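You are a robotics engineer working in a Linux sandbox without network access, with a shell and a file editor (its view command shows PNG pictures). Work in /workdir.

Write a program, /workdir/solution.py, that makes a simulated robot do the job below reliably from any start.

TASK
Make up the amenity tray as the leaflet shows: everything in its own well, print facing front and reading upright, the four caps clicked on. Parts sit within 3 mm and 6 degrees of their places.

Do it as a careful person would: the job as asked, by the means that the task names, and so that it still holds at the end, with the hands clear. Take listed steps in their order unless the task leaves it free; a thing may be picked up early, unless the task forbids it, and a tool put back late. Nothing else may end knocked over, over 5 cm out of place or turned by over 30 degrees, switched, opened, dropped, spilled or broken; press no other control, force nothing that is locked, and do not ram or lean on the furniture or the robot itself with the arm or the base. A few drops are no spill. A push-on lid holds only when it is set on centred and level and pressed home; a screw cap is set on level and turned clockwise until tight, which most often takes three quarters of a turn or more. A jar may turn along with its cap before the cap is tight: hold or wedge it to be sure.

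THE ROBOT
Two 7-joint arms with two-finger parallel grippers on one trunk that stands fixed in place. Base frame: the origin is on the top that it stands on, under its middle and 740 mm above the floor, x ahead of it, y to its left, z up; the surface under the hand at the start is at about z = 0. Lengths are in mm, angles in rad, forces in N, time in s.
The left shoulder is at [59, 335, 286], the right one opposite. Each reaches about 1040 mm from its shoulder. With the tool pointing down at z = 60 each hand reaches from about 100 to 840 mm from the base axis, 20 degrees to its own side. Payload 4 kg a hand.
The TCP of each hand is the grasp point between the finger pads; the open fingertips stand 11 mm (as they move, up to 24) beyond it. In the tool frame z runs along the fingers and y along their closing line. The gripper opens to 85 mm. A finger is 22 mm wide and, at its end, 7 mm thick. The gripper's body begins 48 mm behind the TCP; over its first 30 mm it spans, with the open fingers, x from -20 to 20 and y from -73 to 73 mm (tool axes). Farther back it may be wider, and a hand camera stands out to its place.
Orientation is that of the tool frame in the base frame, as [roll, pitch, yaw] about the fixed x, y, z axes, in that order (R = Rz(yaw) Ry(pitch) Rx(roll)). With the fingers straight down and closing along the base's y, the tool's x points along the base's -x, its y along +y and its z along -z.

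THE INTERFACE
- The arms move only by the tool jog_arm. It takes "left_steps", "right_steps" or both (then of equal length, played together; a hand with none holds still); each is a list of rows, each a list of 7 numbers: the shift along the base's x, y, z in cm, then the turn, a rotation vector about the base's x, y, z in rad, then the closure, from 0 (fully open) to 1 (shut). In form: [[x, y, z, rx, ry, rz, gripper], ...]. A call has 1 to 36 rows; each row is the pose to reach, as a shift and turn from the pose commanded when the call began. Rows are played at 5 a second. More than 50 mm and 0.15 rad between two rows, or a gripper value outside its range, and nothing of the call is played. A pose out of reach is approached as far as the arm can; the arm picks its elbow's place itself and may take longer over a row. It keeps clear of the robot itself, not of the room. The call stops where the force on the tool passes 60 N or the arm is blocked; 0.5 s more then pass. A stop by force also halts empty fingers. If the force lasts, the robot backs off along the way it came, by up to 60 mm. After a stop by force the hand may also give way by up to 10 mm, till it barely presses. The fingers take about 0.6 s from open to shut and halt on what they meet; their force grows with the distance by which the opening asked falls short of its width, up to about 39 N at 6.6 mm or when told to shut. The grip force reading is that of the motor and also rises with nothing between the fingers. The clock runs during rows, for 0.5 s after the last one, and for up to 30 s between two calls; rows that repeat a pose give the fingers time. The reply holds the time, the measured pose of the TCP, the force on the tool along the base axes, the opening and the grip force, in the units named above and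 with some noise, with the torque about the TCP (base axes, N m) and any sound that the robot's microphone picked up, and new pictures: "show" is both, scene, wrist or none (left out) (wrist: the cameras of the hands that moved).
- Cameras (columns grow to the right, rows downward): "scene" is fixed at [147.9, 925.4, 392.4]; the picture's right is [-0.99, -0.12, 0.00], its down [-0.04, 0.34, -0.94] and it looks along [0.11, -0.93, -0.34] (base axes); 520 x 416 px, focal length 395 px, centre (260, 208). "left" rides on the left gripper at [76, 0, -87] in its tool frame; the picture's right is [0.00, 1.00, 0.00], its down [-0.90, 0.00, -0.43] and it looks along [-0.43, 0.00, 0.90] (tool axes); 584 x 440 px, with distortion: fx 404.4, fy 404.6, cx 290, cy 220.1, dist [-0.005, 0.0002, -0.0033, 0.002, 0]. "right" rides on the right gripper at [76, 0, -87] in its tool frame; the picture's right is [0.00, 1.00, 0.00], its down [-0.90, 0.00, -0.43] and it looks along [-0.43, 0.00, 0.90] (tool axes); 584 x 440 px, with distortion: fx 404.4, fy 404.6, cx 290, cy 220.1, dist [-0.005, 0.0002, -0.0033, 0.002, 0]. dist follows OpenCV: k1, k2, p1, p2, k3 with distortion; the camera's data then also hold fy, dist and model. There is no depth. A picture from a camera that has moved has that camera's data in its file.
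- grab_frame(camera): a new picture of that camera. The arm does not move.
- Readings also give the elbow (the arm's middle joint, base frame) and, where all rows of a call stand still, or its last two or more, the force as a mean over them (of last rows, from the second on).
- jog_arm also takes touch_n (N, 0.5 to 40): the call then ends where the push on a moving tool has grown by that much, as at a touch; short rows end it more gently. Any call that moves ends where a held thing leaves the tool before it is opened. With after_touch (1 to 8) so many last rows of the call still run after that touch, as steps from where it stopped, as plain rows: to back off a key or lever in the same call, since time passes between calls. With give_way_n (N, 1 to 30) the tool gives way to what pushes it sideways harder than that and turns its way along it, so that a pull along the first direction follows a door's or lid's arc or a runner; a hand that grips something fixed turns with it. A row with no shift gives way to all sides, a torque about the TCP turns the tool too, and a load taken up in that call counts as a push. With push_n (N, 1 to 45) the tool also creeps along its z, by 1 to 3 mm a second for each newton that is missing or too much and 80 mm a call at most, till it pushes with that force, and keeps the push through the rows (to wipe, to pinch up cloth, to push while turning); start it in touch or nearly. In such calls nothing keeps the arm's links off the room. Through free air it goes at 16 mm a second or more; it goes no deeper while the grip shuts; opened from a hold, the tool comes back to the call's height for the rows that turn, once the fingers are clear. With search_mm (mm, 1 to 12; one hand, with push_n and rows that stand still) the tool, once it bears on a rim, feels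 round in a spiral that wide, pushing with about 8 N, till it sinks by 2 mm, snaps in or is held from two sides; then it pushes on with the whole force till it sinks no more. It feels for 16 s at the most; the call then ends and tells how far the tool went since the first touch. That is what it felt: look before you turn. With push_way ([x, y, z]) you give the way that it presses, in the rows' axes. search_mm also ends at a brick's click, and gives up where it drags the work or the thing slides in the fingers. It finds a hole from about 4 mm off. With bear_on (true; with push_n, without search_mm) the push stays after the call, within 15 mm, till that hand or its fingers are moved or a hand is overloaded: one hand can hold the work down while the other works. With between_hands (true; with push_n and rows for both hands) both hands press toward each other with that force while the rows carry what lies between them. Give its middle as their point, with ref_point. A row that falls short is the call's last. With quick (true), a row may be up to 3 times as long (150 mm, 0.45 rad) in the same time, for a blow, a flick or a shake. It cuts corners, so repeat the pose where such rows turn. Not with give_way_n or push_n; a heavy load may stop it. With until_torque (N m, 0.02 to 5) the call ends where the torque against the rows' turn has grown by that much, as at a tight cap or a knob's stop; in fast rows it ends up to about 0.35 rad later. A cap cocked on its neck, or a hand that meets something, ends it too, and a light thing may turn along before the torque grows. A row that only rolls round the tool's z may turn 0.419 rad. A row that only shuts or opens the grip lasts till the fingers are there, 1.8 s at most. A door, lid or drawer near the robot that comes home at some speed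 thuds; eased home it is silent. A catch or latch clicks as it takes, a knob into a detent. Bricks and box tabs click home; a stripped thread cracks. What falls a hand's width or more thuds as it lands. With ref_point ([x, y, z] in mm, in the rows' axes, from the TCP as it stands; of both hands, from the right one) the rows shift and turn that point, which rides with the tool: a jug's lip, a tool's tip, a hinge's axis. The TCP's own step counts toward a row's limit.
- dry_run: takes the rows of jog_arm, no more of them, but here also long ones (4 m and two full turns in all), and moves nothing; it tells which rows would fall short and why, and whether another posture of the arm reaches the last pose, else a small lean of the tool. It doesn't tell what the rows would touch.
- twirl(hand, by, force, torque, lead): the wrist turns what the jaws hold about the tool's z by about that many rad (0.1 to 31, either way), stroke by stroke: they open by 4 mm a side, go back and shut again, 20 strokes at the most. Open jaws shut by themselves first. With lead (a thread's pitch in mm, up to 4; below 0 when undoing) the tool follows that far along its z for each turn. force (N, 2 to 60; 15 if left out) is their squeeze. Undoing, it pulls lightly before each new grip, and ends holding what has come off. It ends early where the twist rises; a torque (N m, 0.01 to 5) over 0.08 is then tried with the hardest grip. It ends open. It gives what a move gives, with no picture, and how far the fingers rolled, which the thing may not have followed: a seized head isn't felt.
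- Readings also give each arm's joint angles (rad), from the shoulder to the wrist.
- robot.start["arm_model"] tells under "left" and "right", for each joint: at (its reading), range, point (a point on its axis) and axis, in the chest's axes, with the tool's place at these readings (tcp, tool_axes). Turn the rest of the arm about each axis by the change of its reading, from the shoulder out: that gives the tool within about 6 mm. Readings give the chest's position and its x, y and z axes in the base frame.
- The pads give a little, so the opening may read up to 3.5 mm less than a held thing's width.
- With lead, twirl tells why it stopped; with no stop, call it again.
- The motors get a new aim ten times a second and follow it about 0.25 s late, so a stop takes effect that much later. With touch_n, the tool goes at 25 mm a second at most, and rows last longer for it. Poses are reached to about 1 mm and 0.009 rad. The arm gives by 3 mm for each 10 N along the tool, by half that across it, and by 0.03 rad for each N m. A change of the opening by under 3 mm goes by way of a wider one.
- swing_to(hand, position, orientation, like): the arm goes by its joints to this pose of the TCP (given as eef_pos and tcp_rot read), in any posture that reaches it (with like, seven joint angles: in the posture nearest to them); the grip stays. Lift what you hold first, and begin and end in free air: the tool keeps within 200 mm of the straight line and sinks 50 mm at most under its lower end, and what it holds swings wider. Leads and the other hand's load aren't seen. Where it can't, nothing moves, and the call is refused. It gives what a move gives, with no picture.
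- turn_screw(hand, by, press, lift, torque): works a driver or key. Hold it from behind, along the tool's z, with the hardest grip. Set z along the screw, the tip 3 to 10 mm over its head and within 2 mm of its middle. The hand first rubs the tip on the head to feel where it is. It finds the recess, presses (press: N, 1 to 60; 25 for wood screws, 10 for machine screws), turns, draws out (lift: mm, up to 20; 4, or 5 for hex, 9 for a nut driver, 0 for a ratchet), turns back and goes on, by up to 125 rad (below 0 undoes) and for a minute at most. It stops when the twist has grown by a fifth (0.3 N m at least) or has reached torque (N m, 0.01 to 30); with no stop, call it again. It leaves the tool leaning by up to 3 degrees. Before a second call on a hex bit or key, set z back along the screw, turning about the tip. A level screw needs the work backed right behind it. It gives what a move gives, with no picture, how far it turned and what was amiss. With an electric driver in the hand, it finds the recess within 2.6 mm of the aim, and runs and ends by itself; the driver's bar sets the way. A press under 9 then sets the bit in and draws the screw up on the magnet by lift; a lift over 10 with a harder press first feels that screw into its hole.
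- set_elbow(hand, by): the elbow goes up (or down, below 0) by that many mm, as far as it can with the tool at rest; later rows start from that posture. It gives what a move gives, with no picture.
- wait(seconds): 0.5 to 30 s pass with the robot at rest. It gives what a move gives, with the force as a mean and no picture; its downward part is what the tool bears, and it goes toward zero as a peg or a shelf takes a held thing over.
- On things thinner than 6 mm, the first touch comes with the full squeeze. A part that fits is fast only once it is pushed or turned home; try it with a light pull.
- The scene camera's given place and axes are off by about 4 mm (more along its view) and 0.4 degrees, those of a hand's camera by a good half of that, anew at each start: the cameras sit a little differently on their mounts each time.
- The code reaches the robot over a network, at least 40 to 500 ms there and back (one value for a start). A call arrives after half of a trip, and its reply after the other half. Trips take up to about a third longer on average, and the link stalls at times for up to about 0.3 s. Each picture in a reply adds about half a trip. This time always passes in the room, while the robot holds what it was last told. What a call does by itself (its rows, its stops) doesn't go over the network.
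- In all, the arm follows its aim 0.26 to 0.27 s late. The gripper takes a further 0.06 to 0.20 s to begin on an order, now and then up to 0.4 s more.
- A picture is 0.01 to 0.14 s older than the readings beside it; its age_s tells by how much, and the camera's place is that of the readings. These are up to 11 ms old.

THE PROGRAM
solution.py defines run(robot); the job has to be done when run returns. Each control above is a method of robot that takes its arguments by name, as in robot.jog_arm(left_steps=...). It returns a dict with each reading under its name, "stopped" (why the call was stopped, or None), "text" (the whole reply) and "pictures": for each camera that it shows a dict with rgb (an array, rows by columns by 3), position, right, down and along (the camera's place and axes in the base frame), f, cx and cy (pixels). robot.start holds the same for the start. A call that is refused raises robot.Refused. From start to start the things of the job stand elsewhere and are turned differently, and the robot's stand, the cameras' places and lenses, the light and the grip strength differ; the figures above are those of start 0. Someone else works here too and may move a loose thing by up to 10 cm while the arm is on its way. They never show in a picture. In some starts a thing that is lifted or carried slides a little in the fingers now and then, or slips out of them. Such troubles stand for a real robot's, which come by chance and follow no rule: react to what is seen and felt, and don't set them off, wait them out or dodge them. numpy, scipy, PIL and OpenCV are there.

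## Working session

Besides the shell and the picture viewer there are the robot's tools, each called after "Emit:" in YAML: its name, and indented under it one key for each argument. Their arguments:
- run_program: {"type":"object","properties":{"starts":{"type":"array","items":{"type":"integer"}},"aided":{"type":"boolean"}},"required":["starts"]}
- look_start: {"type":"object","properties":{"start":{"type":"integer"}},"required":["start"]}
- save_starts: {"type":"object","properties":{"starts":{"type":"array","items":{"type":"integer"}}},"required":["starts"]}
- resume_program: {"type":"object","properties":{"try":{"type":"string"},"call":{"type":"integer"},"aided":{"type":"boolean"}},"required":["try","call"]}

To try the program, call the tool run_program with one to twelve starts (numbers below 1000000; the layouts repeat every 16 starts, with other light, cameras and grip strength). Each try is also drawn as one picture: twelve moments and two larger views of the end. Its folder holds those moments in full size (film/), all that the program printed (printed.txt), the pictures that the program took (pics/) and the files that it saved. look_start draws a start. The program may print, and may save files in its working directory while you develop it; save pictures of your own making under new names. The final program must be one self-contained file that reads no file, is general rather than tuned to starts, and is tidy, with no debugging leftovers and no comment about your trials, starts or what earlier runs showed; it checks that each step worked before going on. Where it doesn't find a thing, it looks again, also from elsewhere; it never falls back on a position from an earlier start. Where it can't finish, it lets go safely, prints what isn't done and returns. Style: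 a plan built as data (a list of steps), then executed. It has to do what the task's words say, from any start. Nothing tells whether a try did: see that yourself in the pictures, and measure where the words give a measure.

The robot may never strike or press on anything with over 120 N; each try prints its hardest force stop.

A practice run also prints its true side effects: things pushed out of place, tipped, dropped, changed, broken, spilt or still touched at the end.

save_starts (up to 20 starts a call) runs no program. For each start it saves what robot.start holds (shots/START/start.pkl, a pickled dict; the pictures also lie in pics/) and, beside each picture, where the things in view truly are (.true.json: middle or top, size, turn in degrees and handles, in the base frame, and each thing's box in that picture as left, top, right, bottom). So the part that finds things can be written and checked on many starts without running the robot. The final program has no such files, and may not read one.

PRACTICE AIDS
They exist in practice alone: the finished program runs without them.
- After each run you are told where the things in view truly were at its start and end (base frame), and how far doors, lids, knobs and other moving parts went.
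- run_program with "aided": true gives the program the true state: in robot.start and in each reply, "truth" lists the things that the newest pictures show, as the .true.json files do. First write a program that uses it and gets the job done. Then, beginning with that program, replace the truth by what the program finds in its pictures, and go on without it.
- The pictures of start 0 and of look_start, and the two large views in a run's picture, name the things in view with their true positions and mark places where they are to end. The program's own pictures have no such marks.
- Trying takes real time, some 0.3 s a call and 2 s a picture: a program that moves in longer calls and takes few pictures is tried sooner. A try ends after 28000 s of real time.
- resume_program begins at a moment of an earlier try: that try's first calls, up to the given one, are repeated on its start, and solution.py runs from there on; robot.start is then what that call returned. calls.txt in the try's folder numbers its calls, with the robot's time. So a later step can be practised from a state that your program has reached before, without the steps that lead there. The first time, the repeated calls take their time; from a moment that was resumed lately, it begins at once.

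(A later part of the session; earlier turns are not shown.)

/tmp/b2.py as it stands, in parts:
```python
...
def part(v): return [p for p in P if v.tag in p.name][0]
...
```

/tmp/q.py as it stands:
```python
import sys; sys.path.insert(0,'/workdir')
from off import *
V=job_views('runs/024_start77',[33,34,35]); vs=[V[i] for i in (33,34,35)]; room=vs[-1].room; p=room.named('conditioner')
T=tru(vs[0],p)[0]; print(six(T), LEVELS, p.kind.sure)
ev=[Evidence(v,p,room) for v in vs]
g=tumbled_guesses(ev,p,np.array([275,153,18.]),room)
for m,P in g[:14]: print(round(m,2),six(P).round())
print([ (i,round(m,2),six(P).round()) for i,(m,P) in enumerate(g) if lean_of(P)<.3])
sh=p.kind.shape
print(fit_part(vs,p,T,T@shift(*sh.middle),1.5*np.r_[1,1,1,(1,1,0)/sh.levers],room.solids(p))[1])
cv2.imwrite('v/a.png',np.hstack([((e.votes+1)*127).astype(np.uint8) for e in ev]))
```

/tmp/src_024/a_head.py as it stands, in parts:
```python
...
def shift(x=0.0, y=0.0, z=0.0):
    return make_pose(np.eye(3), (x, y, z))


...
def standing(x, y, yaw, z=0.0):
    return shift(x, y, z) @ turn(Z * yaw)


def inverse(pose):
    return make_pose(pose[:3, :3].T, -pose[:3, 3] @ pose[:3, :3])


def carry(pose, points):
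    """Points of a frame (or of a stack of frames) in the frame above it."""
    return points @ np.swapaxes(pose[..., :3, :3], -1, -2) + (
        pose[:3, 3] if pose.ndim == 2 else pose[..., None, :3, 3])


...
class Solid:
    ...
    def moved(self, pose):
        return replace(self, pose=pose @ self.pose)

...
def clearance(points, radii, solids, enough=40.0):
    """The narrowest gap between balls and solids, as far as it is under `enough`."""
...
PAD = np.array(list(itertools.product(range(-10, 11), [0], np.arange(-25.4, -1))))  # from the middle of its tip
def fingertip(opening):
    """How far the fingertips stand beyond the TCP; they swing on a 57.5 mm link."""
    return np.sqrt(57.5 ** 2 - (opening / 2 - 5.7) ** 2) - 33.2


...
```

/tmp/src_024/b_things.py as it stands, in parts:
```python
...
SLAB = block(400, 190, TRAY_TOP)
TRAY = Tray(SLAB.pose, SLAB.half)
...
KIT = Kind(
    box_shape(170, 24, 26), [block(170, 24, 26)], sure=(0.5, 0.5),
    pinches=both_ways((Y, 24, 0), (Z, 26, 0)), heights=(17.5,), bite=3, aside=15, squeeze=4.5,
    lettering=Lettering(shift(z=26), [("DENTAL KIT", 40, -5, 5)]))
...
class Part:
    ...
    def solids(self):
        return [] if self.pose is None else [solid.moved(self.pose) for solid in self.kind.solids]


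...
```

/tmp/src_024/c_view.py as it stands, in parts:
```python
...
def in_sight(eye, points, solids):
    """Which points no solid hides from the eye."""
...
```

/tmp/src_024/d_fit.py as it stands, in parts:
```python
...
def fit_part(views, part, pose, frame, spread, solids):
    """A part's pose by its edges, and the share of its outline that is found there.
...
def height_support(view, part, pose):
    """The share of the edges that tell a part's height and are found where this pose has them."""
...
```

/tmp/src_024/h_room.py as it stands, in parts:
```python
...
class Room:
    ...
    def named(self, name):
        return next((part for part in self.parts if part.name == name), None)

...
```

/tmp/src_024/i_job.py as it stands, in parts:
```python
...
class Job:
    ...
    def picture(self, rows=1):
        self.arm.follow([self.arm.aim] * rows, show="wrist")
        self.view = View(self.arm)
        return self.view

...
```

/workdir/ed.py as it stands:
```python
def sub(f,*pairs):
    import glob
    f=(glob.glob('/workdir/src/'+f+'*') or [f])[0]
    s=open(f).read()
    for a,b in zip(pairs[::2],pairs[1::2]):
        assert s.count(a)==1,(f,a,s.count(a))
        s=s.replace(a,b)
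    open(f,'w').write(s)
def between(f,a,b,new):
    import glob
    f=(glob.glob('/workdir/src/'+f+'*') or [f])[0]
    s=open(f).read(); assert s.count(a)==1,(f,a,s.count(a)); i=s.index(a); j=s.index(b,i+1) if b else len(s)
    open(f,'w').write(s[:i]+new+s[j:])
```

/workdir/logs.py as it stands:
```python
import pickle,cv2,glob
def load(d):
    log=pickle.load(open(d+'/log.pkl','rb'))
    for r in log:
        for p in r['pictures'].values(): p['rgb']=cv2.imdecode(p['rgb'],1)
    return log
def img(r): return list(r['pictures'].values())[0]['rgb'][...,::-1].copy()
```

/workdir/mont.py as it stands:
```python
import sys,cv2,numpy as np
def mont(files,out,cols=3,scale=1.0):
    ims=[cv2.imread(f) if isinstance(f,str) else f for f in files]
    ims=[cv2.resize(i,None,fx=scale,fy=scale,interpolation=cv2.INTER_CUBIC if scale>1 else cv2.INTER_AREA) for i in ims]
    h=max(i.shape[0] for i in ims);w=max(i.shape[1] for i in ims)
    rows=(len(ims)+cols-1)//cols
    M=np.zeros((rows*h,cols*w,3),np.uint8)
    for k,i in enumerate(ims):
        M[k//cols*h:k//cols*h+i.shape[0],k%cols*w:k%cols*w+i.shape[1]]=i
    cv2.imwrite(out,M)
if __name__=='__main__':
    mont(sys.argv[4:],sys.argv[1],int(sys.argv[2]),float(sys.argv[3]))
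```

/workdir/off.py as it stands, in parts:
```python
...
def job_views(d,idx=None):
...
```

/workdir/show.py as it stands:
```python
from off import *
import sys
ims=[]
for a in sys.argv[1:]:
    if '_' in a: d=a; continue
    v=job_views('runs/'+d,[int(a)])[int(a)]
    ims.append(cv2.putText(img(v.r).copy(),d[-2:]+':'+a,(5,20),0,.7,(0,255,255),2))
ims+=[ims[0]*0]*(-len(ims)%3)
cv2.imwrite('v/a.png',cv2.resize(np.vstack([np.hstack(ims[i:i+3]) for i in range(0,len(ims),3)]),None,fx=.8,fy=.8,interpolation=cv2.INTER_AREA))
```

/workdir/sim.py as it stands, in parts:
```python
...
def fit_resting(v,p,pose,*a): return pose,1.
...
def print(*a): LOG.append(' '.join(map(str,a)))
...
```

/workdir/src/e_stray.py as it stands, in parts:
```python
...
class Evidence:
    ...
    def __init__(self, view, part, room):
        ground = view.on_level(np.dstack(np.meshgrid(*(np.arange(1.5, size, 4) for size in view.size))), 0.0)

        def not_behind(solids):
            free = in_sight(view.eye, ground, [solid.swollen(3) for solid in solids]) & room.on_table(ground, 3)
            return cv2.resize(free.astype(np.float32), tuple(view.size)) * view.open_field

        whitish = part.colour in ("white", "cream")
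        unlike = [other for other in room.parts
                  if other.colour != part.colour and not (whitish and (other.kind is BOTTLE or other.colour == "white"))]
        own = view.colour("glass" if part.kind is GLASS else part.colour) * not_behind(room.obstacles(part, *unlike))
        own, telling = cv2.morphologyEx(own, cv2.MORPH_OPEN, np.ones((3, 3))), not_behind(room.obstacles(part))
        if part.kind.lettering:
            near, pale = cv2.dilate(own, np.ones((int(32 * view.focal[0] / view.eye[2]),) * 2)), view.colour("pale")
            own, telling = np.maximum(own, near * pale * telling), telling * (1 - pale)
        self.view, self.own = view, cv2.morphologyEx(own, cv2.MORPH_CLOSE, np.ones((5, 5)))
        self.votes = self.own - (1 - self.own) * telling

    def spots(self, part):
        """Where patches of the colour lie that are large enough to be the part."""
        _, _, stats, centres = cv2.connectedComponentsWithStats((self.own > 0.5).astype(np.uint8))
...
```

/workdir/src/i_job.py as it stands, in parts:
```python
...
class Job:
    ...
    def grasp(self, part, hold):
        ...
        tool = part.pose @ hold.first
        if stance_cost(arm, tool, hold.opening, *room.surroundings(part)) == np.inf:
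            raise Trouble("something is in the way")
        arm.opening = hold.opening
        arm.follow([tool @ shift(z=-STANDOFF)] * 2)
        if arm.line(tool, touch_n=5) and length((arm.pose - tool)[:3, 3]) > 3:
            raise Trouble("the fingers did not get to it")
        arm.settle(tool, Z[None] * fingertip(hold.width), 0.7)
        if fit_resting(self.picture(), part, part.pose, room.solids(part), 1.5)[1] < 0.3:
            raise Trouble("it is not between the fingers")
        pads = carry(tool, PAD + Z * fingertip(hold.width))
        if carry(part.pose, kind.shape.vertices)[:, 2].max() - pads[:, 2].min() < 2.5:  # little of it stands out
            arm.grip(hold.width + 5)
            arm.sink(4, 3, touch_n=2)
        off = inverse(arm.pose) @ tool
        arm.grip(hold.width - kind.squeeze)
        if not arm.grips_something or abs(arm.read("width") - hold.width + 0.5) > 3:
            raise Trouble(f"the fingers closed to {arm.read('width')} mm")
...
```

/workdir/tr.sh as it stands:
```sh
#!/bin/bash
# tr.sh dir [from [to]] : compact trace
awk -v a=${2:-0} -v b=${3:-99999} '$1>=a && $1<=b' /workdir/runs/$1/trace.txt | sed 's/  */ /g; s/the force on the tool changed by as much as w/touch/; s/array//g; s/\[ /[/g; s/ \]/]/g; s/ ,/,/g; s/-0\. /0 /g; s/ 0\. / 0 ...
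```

```bash
cd /workdir && python - <<'E'
from ed import *
sub('e_stray','''        self.view, self.own = view, cv2.morphologyEx(own, cv2.MORPH_CLOSE, np.ones((5, 5)))
        self.votes = self.own - (1 - self.own) * telling
''','''        self.view, self.own = view, cv2.morphologyEx(own, cv2.MORPH_CLOSE, np.ones((5, 5)))
        wells = in_sight(view.eye, ground, [TRAY.moved(room.tray)]) & ~in_sight(view.eye, ground, [SLAB.moved(room.tray)])
        doubt = 0.6 * whitish * cv2.resize(wells.astype(np.float32), tuple(view.size))  # their floors are whitish too
        self.votes = self.own * (1 - doubt) - (1 - self.own) * telling
''')
E
OMP_NUM_THREADS=1 python /tmp/q.py
cat > /tmp/s15.py <<'E'
import glob,re,numpy as np,collections
D=collections.defaultdict(list)
for f in sorted(glob.glob('/workdir/runs/02[0-9]_*/trace.txt')):
    for l in open(f):
        if '=====' in l: name=l.split('=====')[1].split('t=')[0].strip()
        if 'sight1.5' in l:
            s=float(l.split('sup')[1].split()[0]); e=re.findall(r'TRUE-EST \[(.*?)\]',l); e=np.linalg.norm(np.array(e[0].split(),float)) if e else -1
            k=[w for w in ('cap of','kit','glass','card','dish','soap','box') if w in name]; D[k[0] if k else name if 0 else 'bottle'].append((s,round(e),f.split('/')[3][:3]+f.split('/')[3][9:]))
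for k,v in D.items(): v.sort(); print(k,len(v),v[:9],'moved:',[x for x in v if x[1]>6 and k not in('cap of',)])
E
python /tmp/s15.py
```

```text
[ 277.  148.   18.   -0.   -0. -161.] (0.0, 6.0, 18.0) (0.7, 0.3)
0.7 [251. 148.  33.  -1.  90.   1.]
0.69 [276. 149.  18.   0.   0.  -1.]
0.68 [318. 151.  33.   2. -90.   2.]
0.67 [249. 153.  33. -67.  73. -73.]
0.65 [319. 147.  33.  68. -72. -72.]
0.63 [ 251.  149.   35. -114.   34. -102.]
0.63 [ 251.  150.   34. -128.   14. -119.]
0.62 [ 250.  150.   34. -127.   14. -120.]
0.62 [ 250.  149.   34. -113.   33. -105.]
0.62 [320. 149.  21. -17. -74.  23.]
0.62 [320. 149.  22. -14. -77.  20.]
0.62 [251. 152.  36.  47.  85.  37.]
0.62 [251. 149.  35.  28.  91.  26.]
0.62 [251. 148.  36.  29.  92.  27.]
[(1, np.float64(0.69), array([276., 149.,  18.,   0.,   0.,  -1.])), (60, np.float64(0.34), array([276., 149.,   0.,   0.,   0.,  15.])), (61, np.float64(0.33), array([276., 149.,   6.,   0.,   0., -84.]))]
0.9641509357816213
bottle 243 [(0.47, 12, '0222'), (0.47, 12, '0222'), (0.48, 12, '0220'), (0.5, 12, '0222'), (0.51, 1, '0221'), (0.51, 12, '0222'), (0.52, 12, '0220'), (0.52, 12, '0221'), (0.53, 2, '02170')] moved: [(0.47, 12, '0222'), (0.47, 12, '0222'), (0.48, 12, '0220'), (0.5, 12, '0222'), (0.51, 12, '0222'), (0.52, 12, '0220'), (0.52, 12, '0221'), (0.53, 12, '0225'), (0.54, 12, '0221'), (0.55, 12, '0222'), (0.55, 12, '0222'), (0.57, 12, '0222')]
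cap of 214 [(0.0, 1, '0233'), (0.02, 49, '02050'), (0.02, 66, '02482'), (0.02, 81, '02053'), (0.03, 71, '02059'), (0.04, 68, '02483'), (0.06, 50, '02058'), (0.06, 77, '02048'), (0.07, 87, '02167')] moved: []
card 37 [(0.88, 2, '02053'), (0.91, 1, '02054'), (0.91, 1, '02477'), (0.92, 1, '02051'), (0.92, 1, '02165'), (0.92, 1, '02482'), (0.93, 1, '02162'), (0.93, 2, '02170'), (0.94, 1, '02166')] moved: []
glass 77 [(0.54, 2, '02170'), (0.6, 1, '02170'), (0.68, 1, '02166'), (0.71, 1, '02482'), (0.73, 1, '02056'), (0.78, 2, '02050'), (0.8, 1, '02166'), (0.81, 1, '02479'), (0.83, 2, '02478')] moved: []
kit 77 [(0.37, 65, '02480'), (0.77, 1, '02050'), (0.81, 1, '02164'), (0.84, 0, '02166'), (0.85, 1, '02477'), (0.86, 1, '02058'), (0.87, 0, '02059'), (0.87, 1, '02051'), (0.87, 1, '02053')] moved: [(0.37, 65, '02480')]
dish 36 [(0.43, 1, '02163'), (0.43, 1, '02479'), (0.58, 2, '02165'), (0.59, 2, '02166'), (0.6, 2, '02482'), (0.64, 1, '02169'), (0.64, 2, '02050'), (0.66, 2, '02167'), (0.68, 1, '02476')] moved: []
soap 39 [(0.71, 2, '02475'), (0.84, 1, '02477'), (0.84, 3, '02052'), (0.89, 1, '02174'), (0.92, 1, '02055'), (0.92, 1, '02479'), (0.93, 1, '02163'), (0.94, 1, '02161'), (0.95, 0, '02051')] moved: []
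box 81 [(0.57, 2, '02053'), (0.68, 0, '02160'), (0.71, 1, '02058'), (0.75, 1, '02165'), (0.79, 0, '02481'), (0.79, 1, '02169'), (0.79, 1, '02475'), (0.83, 0, '02168'), (0.85, 2, '02170')] moved: []
```

```bash
cd /workdir && python - <<'E'
from ed import *
sub('i_job','''        if fit_resting(self.picture(), part, part.pose, room.solids(part), 1.5)[1] < 0.3:
''','''        if fit_resting(self.picture(), part, part.pose, room.solids(part), 1.5)[1] < (0.5 if kind is KIT else 0.3):
''')
E
./tr.sh 024_start82 385 425; python show.py 024_start82 85 86 87; grep -n "= Kind" -A2 src/*.py | cut -c1-220; grep -n "^class Kind" -A22 src/*.py | cut -d- -f3-
```

```text
 387 86 load [2.41 -1.04 1.67 -0.59 -2.05 -0.01] sup 0.69 w 54.40 TRUE-EST [0.9 1.3 -27.] yaw -143.1 tilt 0
 387 86 tray [0.57 -0.27 -0.06] 0.95
 388 86 move {} [0.85 1.38 26.48 0.02 0.16 0.25] w 54.40 the arm fell short 
 397 86 move {'push_n': 6, 'touch_n': 2.5} [-0.2 0.38 18.97 0 0.05 -0.1] w 54.40 touch 
 398 86 move {'push_n': 3, 'search_mm': 3} [0.07 0.88 19.18 0.98 1.05 2.88] w 54.40 
 401 87 load [1.68 -0.93 3.76 -0.46 -1.46 0.01] sup 0.83 w 54.40 TRUE-EST [0.8 0.1 -22.1] yaw -143.3 tilt 2
 401 87 tray [-0.12 0.04 0.08] 0.90
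 402 87 move {} [-7.11 0.95 23.71 0.69 1.07 0.31] w 54.50 the arm fell short 
 402 87 PRINT right glass: the hand did not get where it should be
 404 88 move {'show': 'wrist'} [433.35 -52.89 13.62 -0.86 -0.84 89.38] w 54.30 the arm fell short 
 406 89 load [3.68 -0.39 -15.01 -0.7 -2.74 0.01] sup 0.77 w 54.30 TRUE-EST [1.3 1.3 -2.5] yaw -144.1 tilt 5
 411 89 move {'push_n': 6, 'touch_n': 2.5} [421.3 -55.05 -3.07 0.03 0.1 -0.13] w 54.30 touch 
 417 91 tray [-1.32 -0.06 -0.01] 0.70
 421 92 sight3.0 [315.67 -679.35 0 0 0 -90.] moved [-0.65 -0.33 0.] mark 1.14 sup 1.00 TRUE-EST [0.3 0.3 0.5] yaw -143.0 tilt 0
 421 92 sight3.0 [315.66 -679.35 0 0 0 -90.] moved [0 -0.01 0.] mark 1.14 sup 1.00 TRUE-EST [0.3 0.3 0.5] yaw -143.0 tilt 0
 421 92 hold ('right', 56, ([316., -679., 76., -0., 0., -90.]), ([370., -257., 82., 0., 0., -45.]))
 424 93 sight3.0 [315.93 -679.39 0 0 0 -90.] moved [0.05 0.27 0.] mark 1.12 sup 0.98 TRUE-EST [0.1 0.4 0.5] yaw -143.0 tilt 0
src/b_things.py:171:BOTTLE = Kind(
src/b_things.py-172-    turned_shape((15, 0), (15, 54), (7, 72)), [cylinder(15, 0, 57), cylinder(8, 57, 72)], sure=(0.7, 0.3),
src/b_things.py-173-    pinches=[(way, 30, 1 + way[0]) for way in compass(24)], heights=(40, 47), bite=10,
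--
src/b_things.py:176:CAP = Kind(
src/b_things.py-177-    turned_shape((11.4, 0), (11.4, 15)), [cylinder(11.5, 0, 15)], sure=(0.9, 0.55),
src/b_things.py-178-    pinches=both_ways((X, 23, 0)), heights=(6.5, 9.5), bite=4, turns=24, sink=10, squeeze=23,
--
src/b_things.py:180:CARD = Kind(
src/b_things.py-181-    box_shape(56, 3, 70), [block(56, 3, 70)], sure=(0.55, 0.2),
src/b_things.py-182-    pinches=both_ways((Y, 3, 0), (X, 56, 6)), heights=(50, 60, 35, 15), bite=10,
--
src/b_things.py:184:GLASS = Kind(
src/b_things.py-185-    turned_shape((27, 0), (28, 85)), [cylinder(28, 0, 85)], sure=(0.88, 0.7),
src/b_things.py-186-    pinches=both_ways((X, 56, 0)), heights=(68, 76, 55), bite=12, turns=24,
--
src/b_things.py:188:KIT = Kind(
src/b_things.py-189-    box_shape(170, 24, 26), [block(170, 24, 26)], sure=(0.5, 0.5),
src/b_things.py-190-    pinches=both_ways((Y, 24, 0), (Z, 26, 0)), heights=(17.5,), bite=3, aside=15, squeeze=4.5,
--
src/b_things.py:192:DISH = Kind(
src/b_things.py-193-    Shape([(28, 38, 6, 0), (28, 38, 6, 25.7)]), [block(56, 76, 26)], sure=(0.5, 0.75),
src/b_things.py-194-    pinches=both_ways((X, 56, 0), (Y, 76, 4)), heights=(17.5,), bite=3, turns=2,
--
src/b_things.py:196:SOAP = Kind(
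src/b_things.py-197-    pebble_shape(42, 62, 22, 5.4), [block(42, 62, 22)], sure=(0.55, 0.8),
src/b_things.py-198-    pinches=both_ways((X, 42, 0), (Y, 62, 1)), heights=(14.5, 17, 20), bite=3, turns=2, sink=10)
src/b_things.py:199:BOX = Kind(
src/b_things.py-200-    box_shape(52, 20, 56), [block(52, 20, 56)], sure=(0.62, 0.5),
src/b_things.py-201-    pinches=both_ways((Y, 20, 0), (X, 52, 1.5)), heights=(40, 46, 51), bite=8, squeeze=4.5,
src/b_things.py:127:class Kind:
    """What parts of one sort share. Their frame has its origin under the middle, the print facing -y."""
    shape: Shape
    solids: list
    sure: tuple  # a sighting needs these shares of the outline and of the colour
    pinches: list  # closing direction, width, reluctance
    heights: tuple  # where it may be pinched, best first
    bite: float  # how far the fingertips go past that point
    lettering: Lettering = None
    turns: int = 1  # in how many turns it fits its place
    sink: float = TRAY_TOP - WELL_FLOOR  # how deep it goes into or over what takes it
    aside: float = 0.0  # the pinch is so far off the middle, to keep one end in the camera's view
    hollow: tuple = None  # spots just outside its hollow and just inside, the end they are seen from, their contrast
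    squeeze: float = 12.0  # the opening asked falls so far short of its width; cartons bear little

    @cached_property
    def grasps(self):
        """Ways to hold it: reluctance, width, and the tool's pose in its frame."""
        grasps = []
        for (across, width, cost), (rank, height), angle in itertools.product(
                self.pinches, enumerate(self.heights), np.radians(range(0, 360, 10))):
            along = carry(turn(across * angle), Y if across[2] else -Z)
            point = self.shape.middle if across[2] else Z * height + np.cross(Z, across) * self.aside
```

View /workdir/v/a.png

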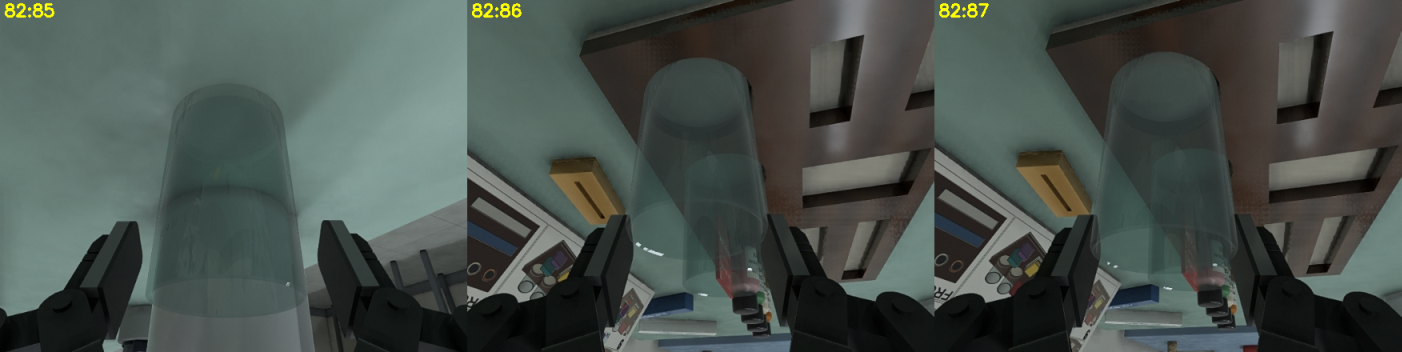

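```bash
cd /workdir && cat > /tmp/q2.py <<'E'
import sys; sys.path.insert(0,'/workdir')
from off import *
V=job_views('runs/024_start82',[86,87])
for v in V.values():
    view=v; part=v.room.named('right glass'); held=V[86].held
    across = view.tool[:3, 1]
    pinch = standing(0, 0, np.arctan2(-across[0], across[1]))
    pinch[:3, 3] = carry(view.tool, Z * (fingertip(view.opening) - part.kind.bite))
    spread = (0.6, 0.4, 3, 0.003, 0.03, 0.004)
    pad = carry(view.tool, PAD + (0, view.opening / 2 - 1, fingertip(view.opening)))
    for s in range(0,40,5):
        P,sup=fit_part([view], part, shift(z=-s) @ view.tool @ held, pinch, spread, [])
        print(s,(P-view.tool@held)[:3,3].round(1),round(sup,2),round(height_support(view,part,P),2),round(clearance(carry(inverse(P), pad), 0, part.kind.solids),1))
print(PAD)
E
OMP_NUM_THREADS=1 python /tmp/q2.py; cat /tmp/ld3.py /tmp/ld4.py
```

```text
0 [-1.  -2.4  1.7] 0.64 0.43 -2.1
5 [-1.2 -3.   1.1] 0.63 0.39 -2.2
10 [ -1.6  -4.1 -10.9] 0.71 0.27 -2.2
15 [ -1.3  -3.  -11.7] 0.73 0.25 -2.2
20 [ -0.5  -0.2 -15.8] 0.76 0.25 -2.1
25 [ -0.9  -1.5 -24.7] 0.69 0.46 -2.1
30 [ -0.3   0.7 -25.6] 0.66 0.49 -2.1
35 [ -0.9  -1.4 -39.6] 0.52 0.13 7.6
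0 [0.2 0.8 3.8] 0.65 0.52 -1.8
5 [-0.  -1.6 -0.9] 0.66 0.53 -1.5
10 [ -0.8  -2.9 -16.9] 0.73 0.62 -2.0
15 [ -0.9  -3.  -16.9] 0.7 0.63 -2.1
20 [ -1.   -3.1 -16.8] 0.68 0.64 -2.1
25 [  0.6   0.7 -21.2] 0.64 0.25 -1.6
30 [  1.2   4.9 -26.1] 0.54 0.18 -2.0
35 [ -1.2  -3.6 -38.9] 0.55 0.16 6.8
[[-10.    0.  -25.4]
 [-10.    0.  -24.4]
 [-10.    0.  -23.4]
 ...
 [ 10.    0.   -3.4]
 [ 10.    0.   -2.4]
 [ 10.    0.   -1.4]]
import sys,re; sys.path.insert(0,'/workdir')
from off import *
out=[]
for d in sorted(sum([glob.glob('runs/%s_*'%a) for a in ('019','020','021')],[]))[int(sys.argv[1])::2]:
    if not glob.glob(d+'/log.pkl'): continue
    idx=[int(l.split()[1]) for l in open(d+'/trace.txt') if ' load ' in l]
    for i,v in job_views(d,idx).items():
        p=v.room.in_hand; sh=p.kind.shape
        m=carry(v.tool@v.held,sh.middle); ts=[t for t in v.truth if tname(p) in t['name'] and length((m-t['centre'])[:2])<20]
        c=np.array(ts[0]['centre']) if ts else m
        across=v.tool[:3,1]; pinch=standing(0,0,np.arctan2(-across[0],across[1])); pinch[:3,3]=carry(v.tool,Z*(fingertip(v.opening)-p.kind.bite))
        R=[]
        for dz in (0,-5,-10,-15,-20,-25):
            P,s=fit_part([v],p,shift(z=dz)@v.tool@v.held,pinch,(0.6,0.4,3,0.003,0.03,0.004),[])
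            pts,tg,outer=sh.edges(carry(inverse(P),v.eye)); seen=v.sees(carry(P,pts),[])
            cr=Crossings(v,P,pts[seen],tg[seen],2); off,w=cr.found(1.2,2.5 if p.kind is GLASS else 5); say=np.abs(cr.moved(shift(z=.1)@P))
            ez=np.sum(say*w*(np.abs(off)<1.2))/say.sum()
            s2=say*(np.abs(tg[seen]@P[2,:3])<.3); pm=np.sum(s2*w*(np.abs(off)<1.2))/(s2.sum()+1e-9)
            pad=clearance(carry(inverse(P)@v.tool,PAD+(0,v.opening/2-1,fingertip(v.opening))),0,p.kind.solids)
            R.append((*(c-carry(P,sh.middle)),s,ez,colour_share(v,p,P,[]),pm,(carry(P,sh.middle)-m)[2],pad))
        out.append((d[5:],i,p.name,bool(ts),np.array(R)))
pickle.dump(out,open('/tmp/ld%s.pkl'%sys.argv[1],'wb'))
import pickle,numpy as np,collections
np.set_printoptions(suppress=True,precision=2,linewidth=200)
D=pickle.load(open('/tmp/ld0.pkl','rb'))+pickle.load(open('/tmp/ld1.pkl','rb'))
K=lambda n:'cap' if n.startswith('cap') else 'bottle' if n in('shampoo','conditioner','bath gel','body lotion') else n.split()[-1]
for d,i,n,t,R in D:
    if abs(R[0,2])>6: print(d,i,n,'\n',R[:,[2,6,8]].T)
for name,f in dict(first=lambda R:0*R[:,3],lev=lambda R:R[:,6],levsup=lambda R:R[:,6]*.7+R[:,3]*.3,ez=lambda R:R[:,4],both=lambda R:(R[:,3]+R[:,4])/2).items():
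  for b in (.1,.15,.2,.3):
    E=collections.defaultdict(list)
    for d,i,n,t,R in D: E[K(n)].append(abs(R[np.argmax(f(R)+b*(np.arange(6)==0)-(R[:,8]>0)*(np.arange(6)>0)),2]))
    print(name,b,{k:(int((np.array(v)>3).sum()),int((np.array(v)>6).sum())) for k,v in E.items()})
```

```bash
cd /workdir && cat src/a_head.py src/f_arm.py src/g_plan.py
```

```text
"""Make up the amenity tray as the leaflet shows.

The hand cameras are calibrated on the tray, the parts are found by colour and
fitted by their edges, and each one is then picked up, measured in the hand, set
into its well and checked. Lengths are in mm, angles in rad, poses are 4 x 4.
"""
import itertools
from contextlib import suppress
from dataclasses import dataclass, field, replace
from functools import cached_property, lru_cache

import cv2
import numpy as np
from scipy import ndimage
from scipy.cluster.vq import kmeans2
from scipy.optimize import least_squares
from scipy.spatial import ConvexHull
from scipy.spatial.transform import Rotation

# ------------------------------------------------------------------ geometry

X, Y, Z = np.eye(3)
DOWN = np.diag([-1.0, 1.0, -1.0, 1.0])


class Trouble(Exception):
    """A step did not work; the message says what was seen or felt."""


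class NoWay(Trouble):
    """A hand cannot get to a pose, and has not set out for it."""


class OutOfReach(Trouble):
    """A part can't be found, or can't be got at."""


def make_pose(axes, place):
    pose = np.eye(4)
    pose[:3, :3], pose[:3, 3] = axes, place
    return pose


def shift(x=0.0, y=0.0, z=0.0):
    return make_pose(np.eye(3), (x, y, z))


def turn(vector):
    return make_pose(cv2.Rodrigues(np.asarray(vector, float))[0], 0.0)


def nudge(six):
    """The pose given by three shifts and a rotation vector."""
    return shift(*six[:3]) @ turn(six[3:])


def standing(x, y, yaw, z=0.0):
    return shift(x, y, z) @ turn(Z * yaw)


def inverse(pose):
    return make_pose(pose[:3, :3].T, -pose[:3, 3] @ pose[:3, :3])


def carry(pose, points):
    """Points of a frame (or of a stack of frames) in the frame above it."""
    return points @ np.swapaxes(pose[..., :3, :3], -1, -2) + (
        pose[:3, 3] if pose.ndim == 2 else pose[..., None, :3, 3])


def turn_vector(pose):
    return Rotation.from_matrix(pose[:3, :3]).as_rotvec()


def angle_between(pose, other):
    return length(turn_vector(pose @ inverse(other)))


def yaw_of(pose):
    """The turn about the vertical that is left when the lean is taken out."""
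    return np.arctan2(pose[1, 0] - pose[0, 1], pose[0, 0] + pose[1, 1])


def lean_of(pose):
    return np.arccos(np.clip(pose[2, 2], -1.0, 1.0))


def wrap(angle):
    return (angle + np.pi) % (2 * np.pi) - np.pi


def length(vectors):
    return np.linalg.norm(vectors, axis=-1)


def unit(vectors):
    return vectors / np.maximum(length(vectors), 1e-9)[..., None]


def compass(count):
    """So many level unit vectors, evenly spread."""
    angles = np.arange(count) * 2 * np.pi / count
    return np.c_[np.cos(angles), np.sin(angles), np.zeros(count)]


@dataclass
class Solid:
    """A box about its middle; its upright edges may be rounded, up to a cylinder."""
    pose: np.ndarray
    half: tuple
    radius: float = 0.0

    def moved(self, pose):
        return replace(self, pose=pose @ self.pose)

    def swollen(self, by):
        return Solid(self.pose, tuple(np.add(self.half, by)), self.radius and self.radius + by)

    def distance(self, points):
        out = np.abs((points - self.pose[:3, 3]) @ self.pose[:3, :3]) - self.half
        a, b, up = out[..., 0] + self.radius, out[..., 1] + self.radius, out[..., 2]
        side = np.hypot(np.maximum(a, 0), np.maximum(b, 0)) + np.minimum(np.maximum(a, b), 0) - self.radius
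        return np.hypot(np.maximum(side, 0), np.maximum(up, 0)) + np.minimum(np.maximum(side, up), 0)


def cylinder(radius, low, high, x=0.0, y=0.0):
    return Solid(shift(x, y, (low + high) / 2), (radius, radius, (high - low) / 2), radius)


def block(width, depth, height):
    return Solid(shift(z=height / 2), (width / 2, depth / 2, height / 2))


def clearance(points, radii, solids, enough=40.0):
    """The narrowest gap between balls and solids, as far as it is under `enough`."""
    flat = points.reshape(-1, 3)
    low, high = flat.min(0), flat.max(0)
    gap = enough
    for solid in solids:
        middle = solid.pose[:3, 3]
        if length(middle - np.clip(middle, low, high)) - length(np.array(solid.half)) - np.max(radii) < gap:
            gap = min(gap, np.min(solid.distance(points) - radii))
    return gap


def outline(x, y, z, width, depth=None, spacing=4.0):
    """Points and tangents round a level rectangle, or round a circle if it has no depth."""
    if depth is None:
        out = compass(int(np.pi * width / spacing))
        return out * width / 2 + (x, y, z), np.cross(Z, out)
    corners = np.array([(-1, -1, 0), (1, -1, 0), (1, 1, 0), (-1, 1, 0)]) * (width / 2, depth / 2, 0) + (x, y, z)
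    return joined(segment(a, b, spacing) for a, b in zip(corners, np.roll(corners, -1, 0)))


def segment(a, b, spacing):
    count = max(int(length(b - a) / spacing) - 1, 1)
    return np.linspace(a, b, count + 2)[1:-1], np.tile(unit(b - a), (count, 1))


def joined(pieces):
    return tuple(np.concatenate(column) for column in zip(*pieces))


# ------------------------------------------------------------------ the hand

FULL_OPENING = 85.0
CAMERA = np.array([76.0, 0.0, -87.0])
PAD = np.array(list(itertools.product(range(-10, 11), [0], np.arange(-25.4, -1))))  # from the middle of its tip


def fingertip(opening):
    """How far the fingertips stand beyond the TCP; they swing on a 57.5 mm link."""
    return np.sqrt(57.5 ** 2 - (opening / 2 - 5.7) ** 2) - 33.2


@lru_cache(maxsize=None)
def hand_balls(opening):
    """The hand as balls in the tool frame: middles and radii."""
    pad, tip = opening / 2, fingertip(opening)
    half = [(x, pad + out, tip - back, 0.0) for x in (-11, -4, 4, 11)
            for out, back in ((0, 0), (7, 0), (0, 12), (0, 24), (13.5, 7), (13.5, 17), (13.5, 28), (13.5, 38))]
    for x in (-9, 9):
        half += [(x * 1.3, pad + 9, tip - 47, 9), (x, 0, -61, 13), (x, 18, -64, 13), (x, 38, -75, 13)]
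        half += [(x, y, z, 9) for y, z in np.linspace((pad + 25, tip - 52), (64, -78), 4)]
    half += [(58, 28, -152, 25)]
    middle = [(83, 0, -100, 27), (-38, 0, -102, 30), (58, 0, -152, 25), (0, 0, -110, 42), (0, 0, -140, 44)]
    middle += [(0, 0, z, 52) for z in range(-175, -330, -35)]
    balls = np.vstack([half, np.array(half) * (1, -1, 1, 1), middle])
    return balls[:, :3], balls[:, 3]


def finger_solids(opening):
    """What the fingers hide from the hand's own camera, in the tool frame."""
    pad, tip = opening / 2, fingertip(opening)
    return [solid for side in (-1, 1) for solid in (
        Solid(shift(0, side * (pad + 7), tip - 19), (12.5, 8.5, 20.5)),
        Solid(shift(0, side * (pad + 17), tip - 58), (21, 19, 21)))]


# ------------------------------------------------------------------ the arms

UPPER_ARM, FOREARM, WRIST_TO_TCP = 421.0, 314.0, 309.5
SHOULDERS = {"left": np.array([60.0, 330.0, 286.0]), "right": np.array([60.0, -330.0, 286.0])}
REST_JOINTS = [-0.8, 0.2, 0.0, 1.6, 0.0, 1.3, 2.0]
ROBOT_BODY = [
    *(cylinder(52, 0, 180, x, y) for x, y, _ in SHOULDERS.values()),
    *(cylinder(72, 180, 345, x, y) for x, y, _ in SHOULDERS.values()),
    cylinder(56, 0, 100),
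    Solid(shift(-10, 0, 113), (103, 38, 20)),
    cylinder(26, 0, 900).moved(shift(z=110) @ turn(Y * -0.22)),
]


class Arm:
    """One arm: what it can reach, what it reads, and its moves along lists of poses."""

    def __init__(self, robot, side):
        self.robot, self.side = robot, side
        self.shoulder = SHOULDERS[side]
        self.outward = np.sign(self.shoulder[1])
        self.reply = robot.start
        self.aim = self.pose
        self.opening = FULL_OPENING
        self.lens_fix = np.eye(4)
        self.colour_cast = np.zeros(2)
        self.heard = ""
        self.rest = standing(330, self.outward * 600, self.outward * 1.9, 330) @ DOWN

    def read(self, name):
        return self.reply[f"{self.side}_{name}"]

    @property
    def pose(self):
        return make_pose(Rotation.from_euler("xyz", self.read("tcp_rot")).as_matrix(), self.read("eef_pos"))

    def posture(self, poses):
        """With the elbow up: the wrist's distance from the shoulder, its bend and its roll."""
        along = poses[..., :3, 2]
        span = poses[..., :3, 3] - along * WRIST_TO_TCP - self.shoulder
        reach, way = length(span), unit(span)
        cosine = np.clip((UPPER_ARM ** 2 + reach ** 2 - FOREARM ** 2) / (2 * UPPER_ARM * reach), -1, 1)[..., None]
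        elbow = UPPER_ARM * (way * cosine + unit(Z - way * way[..., 2:]) * np.sqrt(1 - cosine ** 2))
        forearm = unit(span - elbow)
        local = np.einsum("...i,...ij->...j", forearm, poses[..., :3, :3])
        roll = self.outward * np.arctan2(-local[..., 1], local[..., 0])
        return reach, np.arccos(np.clip(local[..., 2], -1, 1)), roll

    def reaches(self, poses):
        reach, bend, _ = self.posture(poses)
        return (reach > 252) & (reach < 720) & (bend > 0.25) & (bend < 1.95)

    def rows(self, poses):
        closure = round(1 - self.opening / FULL_OPENING, 3)
        rows, last = [], np.zeros(3)
        for pose in poses:
            vector = turn_vector(pose @ inverse(self.aim))
            last = min((vector + unit(vector) * 2 * np.pi * k for k in (0, -1, 1)), key=lambda v: length(v - last))
            rows.append([*np.round((pose - self.aim)[:3, 3] / 10, 2).tolist(), *np.round(last, 4).tolist(), closure])
        return rows

    def could_follow(self, poses, onward=()):
        sparse = [*poses[::-max(3, len(poses) // 30 + 1)][::-1], *onward]
        try:
            return "fall short" not in self.robot.dry_run(**{f"{self.side}_steps": self.rows(sparse)})["text"]
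        except self.robot.Refused:
            return False

    def follow(self, poses, **options):
        """Play one row for each pose; the options hold for the last call. Gives why it stopped, or None."""
        poses = list(poses)
        while poses:
            rows = self.rows(poses[:36])
            count = next((i for i, row in enumerate(rows) if length(np.array(row[3:6])) > 3.0), len(rows))
            aim, poses = poses[count - 1], poses[count:]
            try:
                self.reply = self.robot.jog_arm(**{f"{self.side}_steps": rows[:count]}, **({} if poses else options))
            except self.robot.Refused as refusal:
                raise Trouble(str(refusal)) from refusal
            self.heard += str(self.reply.get("heard") or "")
            miss = max(length((self.pose - aim)[:3, 3]), 100 * angle_between(self.pose, aim))
            self.aim = self.pose if miss > 3 or self.reply["stopped"] else aim
            if miss > 8 or self.reply["stopped"]:
                return self.reply["stopped"] or "the arm fell short"
        return None

    def line(self, goal, step=40.0, **options):
        """Move straight to a pose near by."""
        vector, way = turn_vector(goal @ inverse(self.aim)), (goal - self.aim)[:3, 3]
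        count = int(max(length(way) / step, length(vector) / 0.13)) + 1
        return self.follow([make_pose((turn(vector * t) @ self.aim)[:3, :3], self.aim[:3, 3] + way * t)
                            for t in np.arange(1, count + 1) / count], **options)

    def settle(self, goal, points, within):
        """Correct the aim till the readings put these points (tool frame) straight over their places at the goal.

        Every move ends a little off its aim, and a tiny one is ignored; so the hand bobs till one ends well.
        """
        for count in range(16):
            misses = carry(goal, points) - carry(self.pose, points)
            twist = turn_vector(goal @ inverse(self.pose))
            if length(misses.mean(0)) > 9 or length(twist) > 0.09:
                raise Trouble("the hand did not get where it should be")
            if max(*length(misses * (1, 1, 0.2)), 45 * length(twist)) < within + 0.04 * count:
                return
            pivot, gain = carry(self.aim, points.mean(0)), max(0.8 / (count + 1), 0.25)
            aim = shift(*(pivot + gain * misses.mean(0))) @ turn(gain * twist) @ shift(*-pivot) @ self.aim
            self.follow([shift(z=2) @ aim, aim])

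    def sink(self, depth, push, **options):
        """Creep down, which keeps the place across, by about so much or till the tool pushes with this force."""
        self.follow([self.aim] * min(int(depth / (0.37 * push)) + 2, 36), push_n=push, push_way=[0, 0, -1], **options)
        self.aim = self.pose

    def grip(self, opening):
        self.opening = float(np.clip(opening, 0.0, FULL_OPENING))
        self.follow([self.aim] * 2)

    @property
    def grips_something(self):
        return self.read("width") > self.opening + 1.2

    @property
    def twist(self):
        """How far the upper arm has wound up about its own axis."""
        return abs(self.read("joint angles")[2])

    def unwind(self):
        """Swing to the rest pose, in the posture that leaves the joints most room."""
        with suppress(self.robot.Refused):
            self.reply = self.robot.swing_to(
                hand=self.side, position=self.rest[:3, 3].tolist(), like=REST_JOINTS,
                orientation=Rotation.from_matrix(self.rest[:3, :3]).as_euler("xyz").tolist())
            self.aim = self.pose

    def route(self, stops, winding=0, swung=False, step=46):
        """Poses through the stops, straight or swung round the shoulder, with so many extra full turns."""
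        def numbers(pose):
            offset, yaw = pose[:3, 3] - self.shoulder, yaw_of(pose @ DOWN)
            bearing = np.arctan2(offset[1], offset[0]) if swung else 0.0
            lean = turn_vector(turn(Z * -bearing) @ pose @ DOWN @ turn(Z * (bearing - yaw)))
            return np.r_[carry(turn(Z * -bearing), offset), lean, bearing, yaw]

        def pose_at(n):
            return shift(*self.shoulder) @ turn(Z * n[6]) @ nudge(n[:6]) @ turn(Z * (n[7] - n[6])) @ DOWN

        knots, poses = [numbers(stop) for stop in stops], [stops[0]]
        for a, b in zip(knots, knots[1:]):
            d = b - a
            d[7] = wrap(d[7]) + winding * 2 * np.pi
            far = length(d[:3]) + abs(d[6]) * max(a[0], b[0])
            angle = abs(d[7]) + length(d[3:6]) + abs(d[6]) * max(length(a[3:6]), length(b[3:6]))
            count = int(np.ceil(max(far / step, angle / 0.14) - 1e-3))
            poses += [pose_at(a + d * (i + 1) / count) for i in range(count)]
        return np.array(poses)

    def roll_needed(self, poses):
        """The farthest that the last joint would have to go on this route."""
        roll = np.unwrap(self.posture(poses)[2])
        if np.allclose(poses[0], self.aim):
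            roll += 2 * np.pi * np.round((self.read("joint angles")[6] - roll[0]) / (2 * np.pi))
        return max(abs(roll[-1]), np.max(np.abs(roll)) - 0.8)


# ------------------------------------------------------------------ planning moves

CRUISE = 108.0  # above everything that stands on the table or the tray
LANE, STANDOFF, LIFT, DRAG = 380.0, 75.0, 26.0, 40.0
RELEASE_PLAY = 7
# How much wider than a part the fingers open, and how far off their middle it may be: with room, and in a tight spot.
PICK_STYLES = [(16, (0,)), (6, (0, 4, -4, 8, -8))]


def looking_at(point, heading, slant, distance, roll=0.0):
    """The tool's pose that has the point in the free middle of the hand's picture, seen so far off the vertical."""
    eye = shift(*point) @ turn(Z * heading) @ turn(Y * -slant) @ shift(z=distance) @ turn(Z * roll)
    return eye @ turn(Y * 0.36) @ DOWN @ shift(*-CAMERA)


@dataclass
class Hold:
    """A way to take a part to a target: the tool's pose in the part's frame at either end."""
    arm: Arm
    width: float
    opening: float
    first: np.ndarray
    last: np.ndarray  # differs from the first by a turn that the part's symmetry allows
    target: np.ndarray


def stance_cost(arm, tool, opening, solids, ground):
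    """How awkward it is to come to this pose and to leave it again; infinite if it can't be done."""
    if tool[2, 2] > -0.24 or abs(tool[2, 1]) > 0.6:
        return np.inf
    sweep = np.array([tool @ shift(z=-back) for back in (0, 20, 45, STANDOFF)] + [shift(z=up) @ tool for up in (30, 100)])
    points, radii = hand_balls(min(opening, FULL_OPENING))
    if not arm.reaches(sweep).all() or clearance(carry(tool, points), radii, ground) < 1.2:
        return np.inf
    gap = clearance(carry(sweep, points), radii, solids, 12.0)
    if gap < 1.2:
        return np.inf
    reach, bend, roll = arm.posture(tool)
    lean = lean_of(tool @ DOWN)
    return ((12 - gap) ** 2 / 12 + 4 * lean + 20 * max(lean - 0.8, 0) + 4 * max(abs(roll) - 2.6, 0)
            + 5 * max(0.5 - bend, 0) + max(reach - 620, 285 - reach, 0) / 15)


def drawn_up(kind, grasp, width, pose, ground, play):
    """The grasp, drawn up the part as far as keeps the fingertips clear of what the part lies on or in."""
    tips = np.vstack([points[radii == 0] for points, radii in map(hand_balls, (width, width + play))])
    lowest = carry(pose @ grasp, tips)[:, 2].min()
    up = pose[2, :3] - grasp[:3, 1] * (pose[2, :3] @ grasp[:3, 1])
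    levels = (0 if kind is CARD else kind.shape.foot(pose), BLOCK_TOP, TRAY_TOP)
    tools = [shift(*up * max(level + 1.3 - lowest, 0) / max(up @ up, 0.1)) @ grasp for level in levels if level >= levels[0]]
    tool = next((tool for tool in tools if clearance(carry(pose @ tool, tips), 0, ground, 2.0) >= 1.2), tools[0])
    pinches = tool is tools[0] or clearance(carry(tool, PAD + (0, width / 2, fingertip(width))), 0, kind.solids) < 0.03
    return tool if pinches else tools[0]


def choose_hold(arms, part, targets, play, offsets, solids, ground):
    """The least awkward hold that takes the part to one of the targets (pairs of cost and pose), or None."""
    kind = part.kind

    def easiest(arm, pose, grasp, opening, shunned=()):
        count = kind.turns if abs(pose[2, 2]) > 0.99 else 1
        twins = [turn(Z * 2 * np.pi * i / count) for i in range(count)]
        costs = [stance_cost(arm, pose @ twin @ grasp, opening, solids, ground) for twin in twins]
        costs = [cost + 0.1 * angle_between(pose @ twin @ grasp, arm.aim)
                 + sum(1 + 8 * np.exp(-(angle_between(twin @ grasp, hold.first) / 0.5) ** 2)
                       for hold in shunned if hold.arm is arm) if cost < np.inf else cost
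                 for cost, twin in zip(costs, twins)]
        return min(costs), twins[np.argmin(costs)]

    def picks(pose, grasps, shunned=()):
        for (reluctance, width, grasp), offset in itertools.product(grasps, offsets):
            if (pose @ grasp)[2, 2] < 0 and abs((pose @ grasp)[2, 1]) < 0.6:
                grasp = drawn_up(kind, grasp @ shift(x=offset), width, pose, ground, play)
                for arm in arms:
                    cost, twin = easiest(arm, pose, grasp, width + play, shunned)
                    yield reluctance + abs(offset) / 2 + cost + max(-arm.outward * pose[1, 3], 0) / 100, arm, width, grasp, twin

    best, lowest = None, np.inf
    ways = sorted(picks(part.pose, kind.grasps, part.failed_holds), key=lambda way: way[0])
    from_above = [grasp for grasp in kind.grasps if grasp[2][2, 2] < -0.6]
    for extra, target in targets:
        if extra < lowest and target[2, 2] < 0.5 and ways and ways[0][0] < np.inf:  # it has to be stood up from there
            extra += min([20, *(way[0] for way in picks(target, from_above))])
        for cost, arm, width, grasp, twin in ways:
            if cost + extra < lowest and (target @ grasp)[2, 2] < 0:
                grasp = drawn_up(kind, grasp, width, target, ground, RELEASE_PLAY)
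                more, last_twin = easiest(arm, target, grasp, width + RELEASE_PLAY)
                if (cost + extra + more < lowest
                        and stance_cost(arm, part.pose @ twin @ grasp, width + play, solids, ground) < np.inf):
                    best = Hold(arm, width, min(width + play, FULL_OPENING), twin @ grasp, last_twin @ grasp, target)
                    lowest = cost + extra + more
    return best


def clear_routes(arm, start, goal, solids, load=()):
    """Lists of poses that take the hand, and the edges of its load, clear of everything to the goal."""
    points, radii = hand_balls(round(max(arm.opening, arm.read("width"))))
    points, radii = np.vstack([points, *load]), np.r_[radii, np.zeros(len(load))]

    def is_clear(poses, ends, margin):
        needed = min(clearance(carry(poses[ends], points), radii, solids, 16.0) - 1, margin)
        return arm.reaches(poses[2:]).all() and clearance(carry(poses, points), radii, solids, 16.0) >= needed

    def exits(pose, level, margin):
        """Ways up to a level and, if need be, aside and on to the open lane down the middle of the table."""
        for share, aside in itertools.product((0, 0.5, 1), (0, 90, -90)):
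            for back in (0, STANDOFF):
                drawn = pose @ shift(z=-back)
                up = shift(z=max(level - np.min(carry(drawn, points)[:, 2] - radii), 0)) @ drawn
                across = share * (LANE - carry(up, -120 * Z)[0])
                poses = arm.route([pose, drawn, up, shift(y=aside) @ up, shift(across, aside) @ up])
                if is_clear(poses, [0], margin):
                    yield poses
                    break

    direct = arm.route([start, goal], step=20)
    if len(direct) < 6 and is_clear(direct, [0, -1], 12):
        yield direct
    for margin, level in itertools.product((12, 1.5), (CRUISE, CRUISE + 70, 290, 380)):
        pairs = itertools.product(exits(start, level, margin), exits(goal, level, margin))
        for (out, back), swung, winding in itertools.product(
                sorted(pairs, key=lambda pair: sum(map(len, pair))), (False, True), (0, -1, 1)):
            across = arm.route([out[-1], back[-1]], winding, swung)
            poses = np.concatenate([out, across[1:], back[::-1][1:]])
            if arm.roll_needed(poses) < 3.3 and is_clear(across, [0, -1], margin):
                yield poses
```

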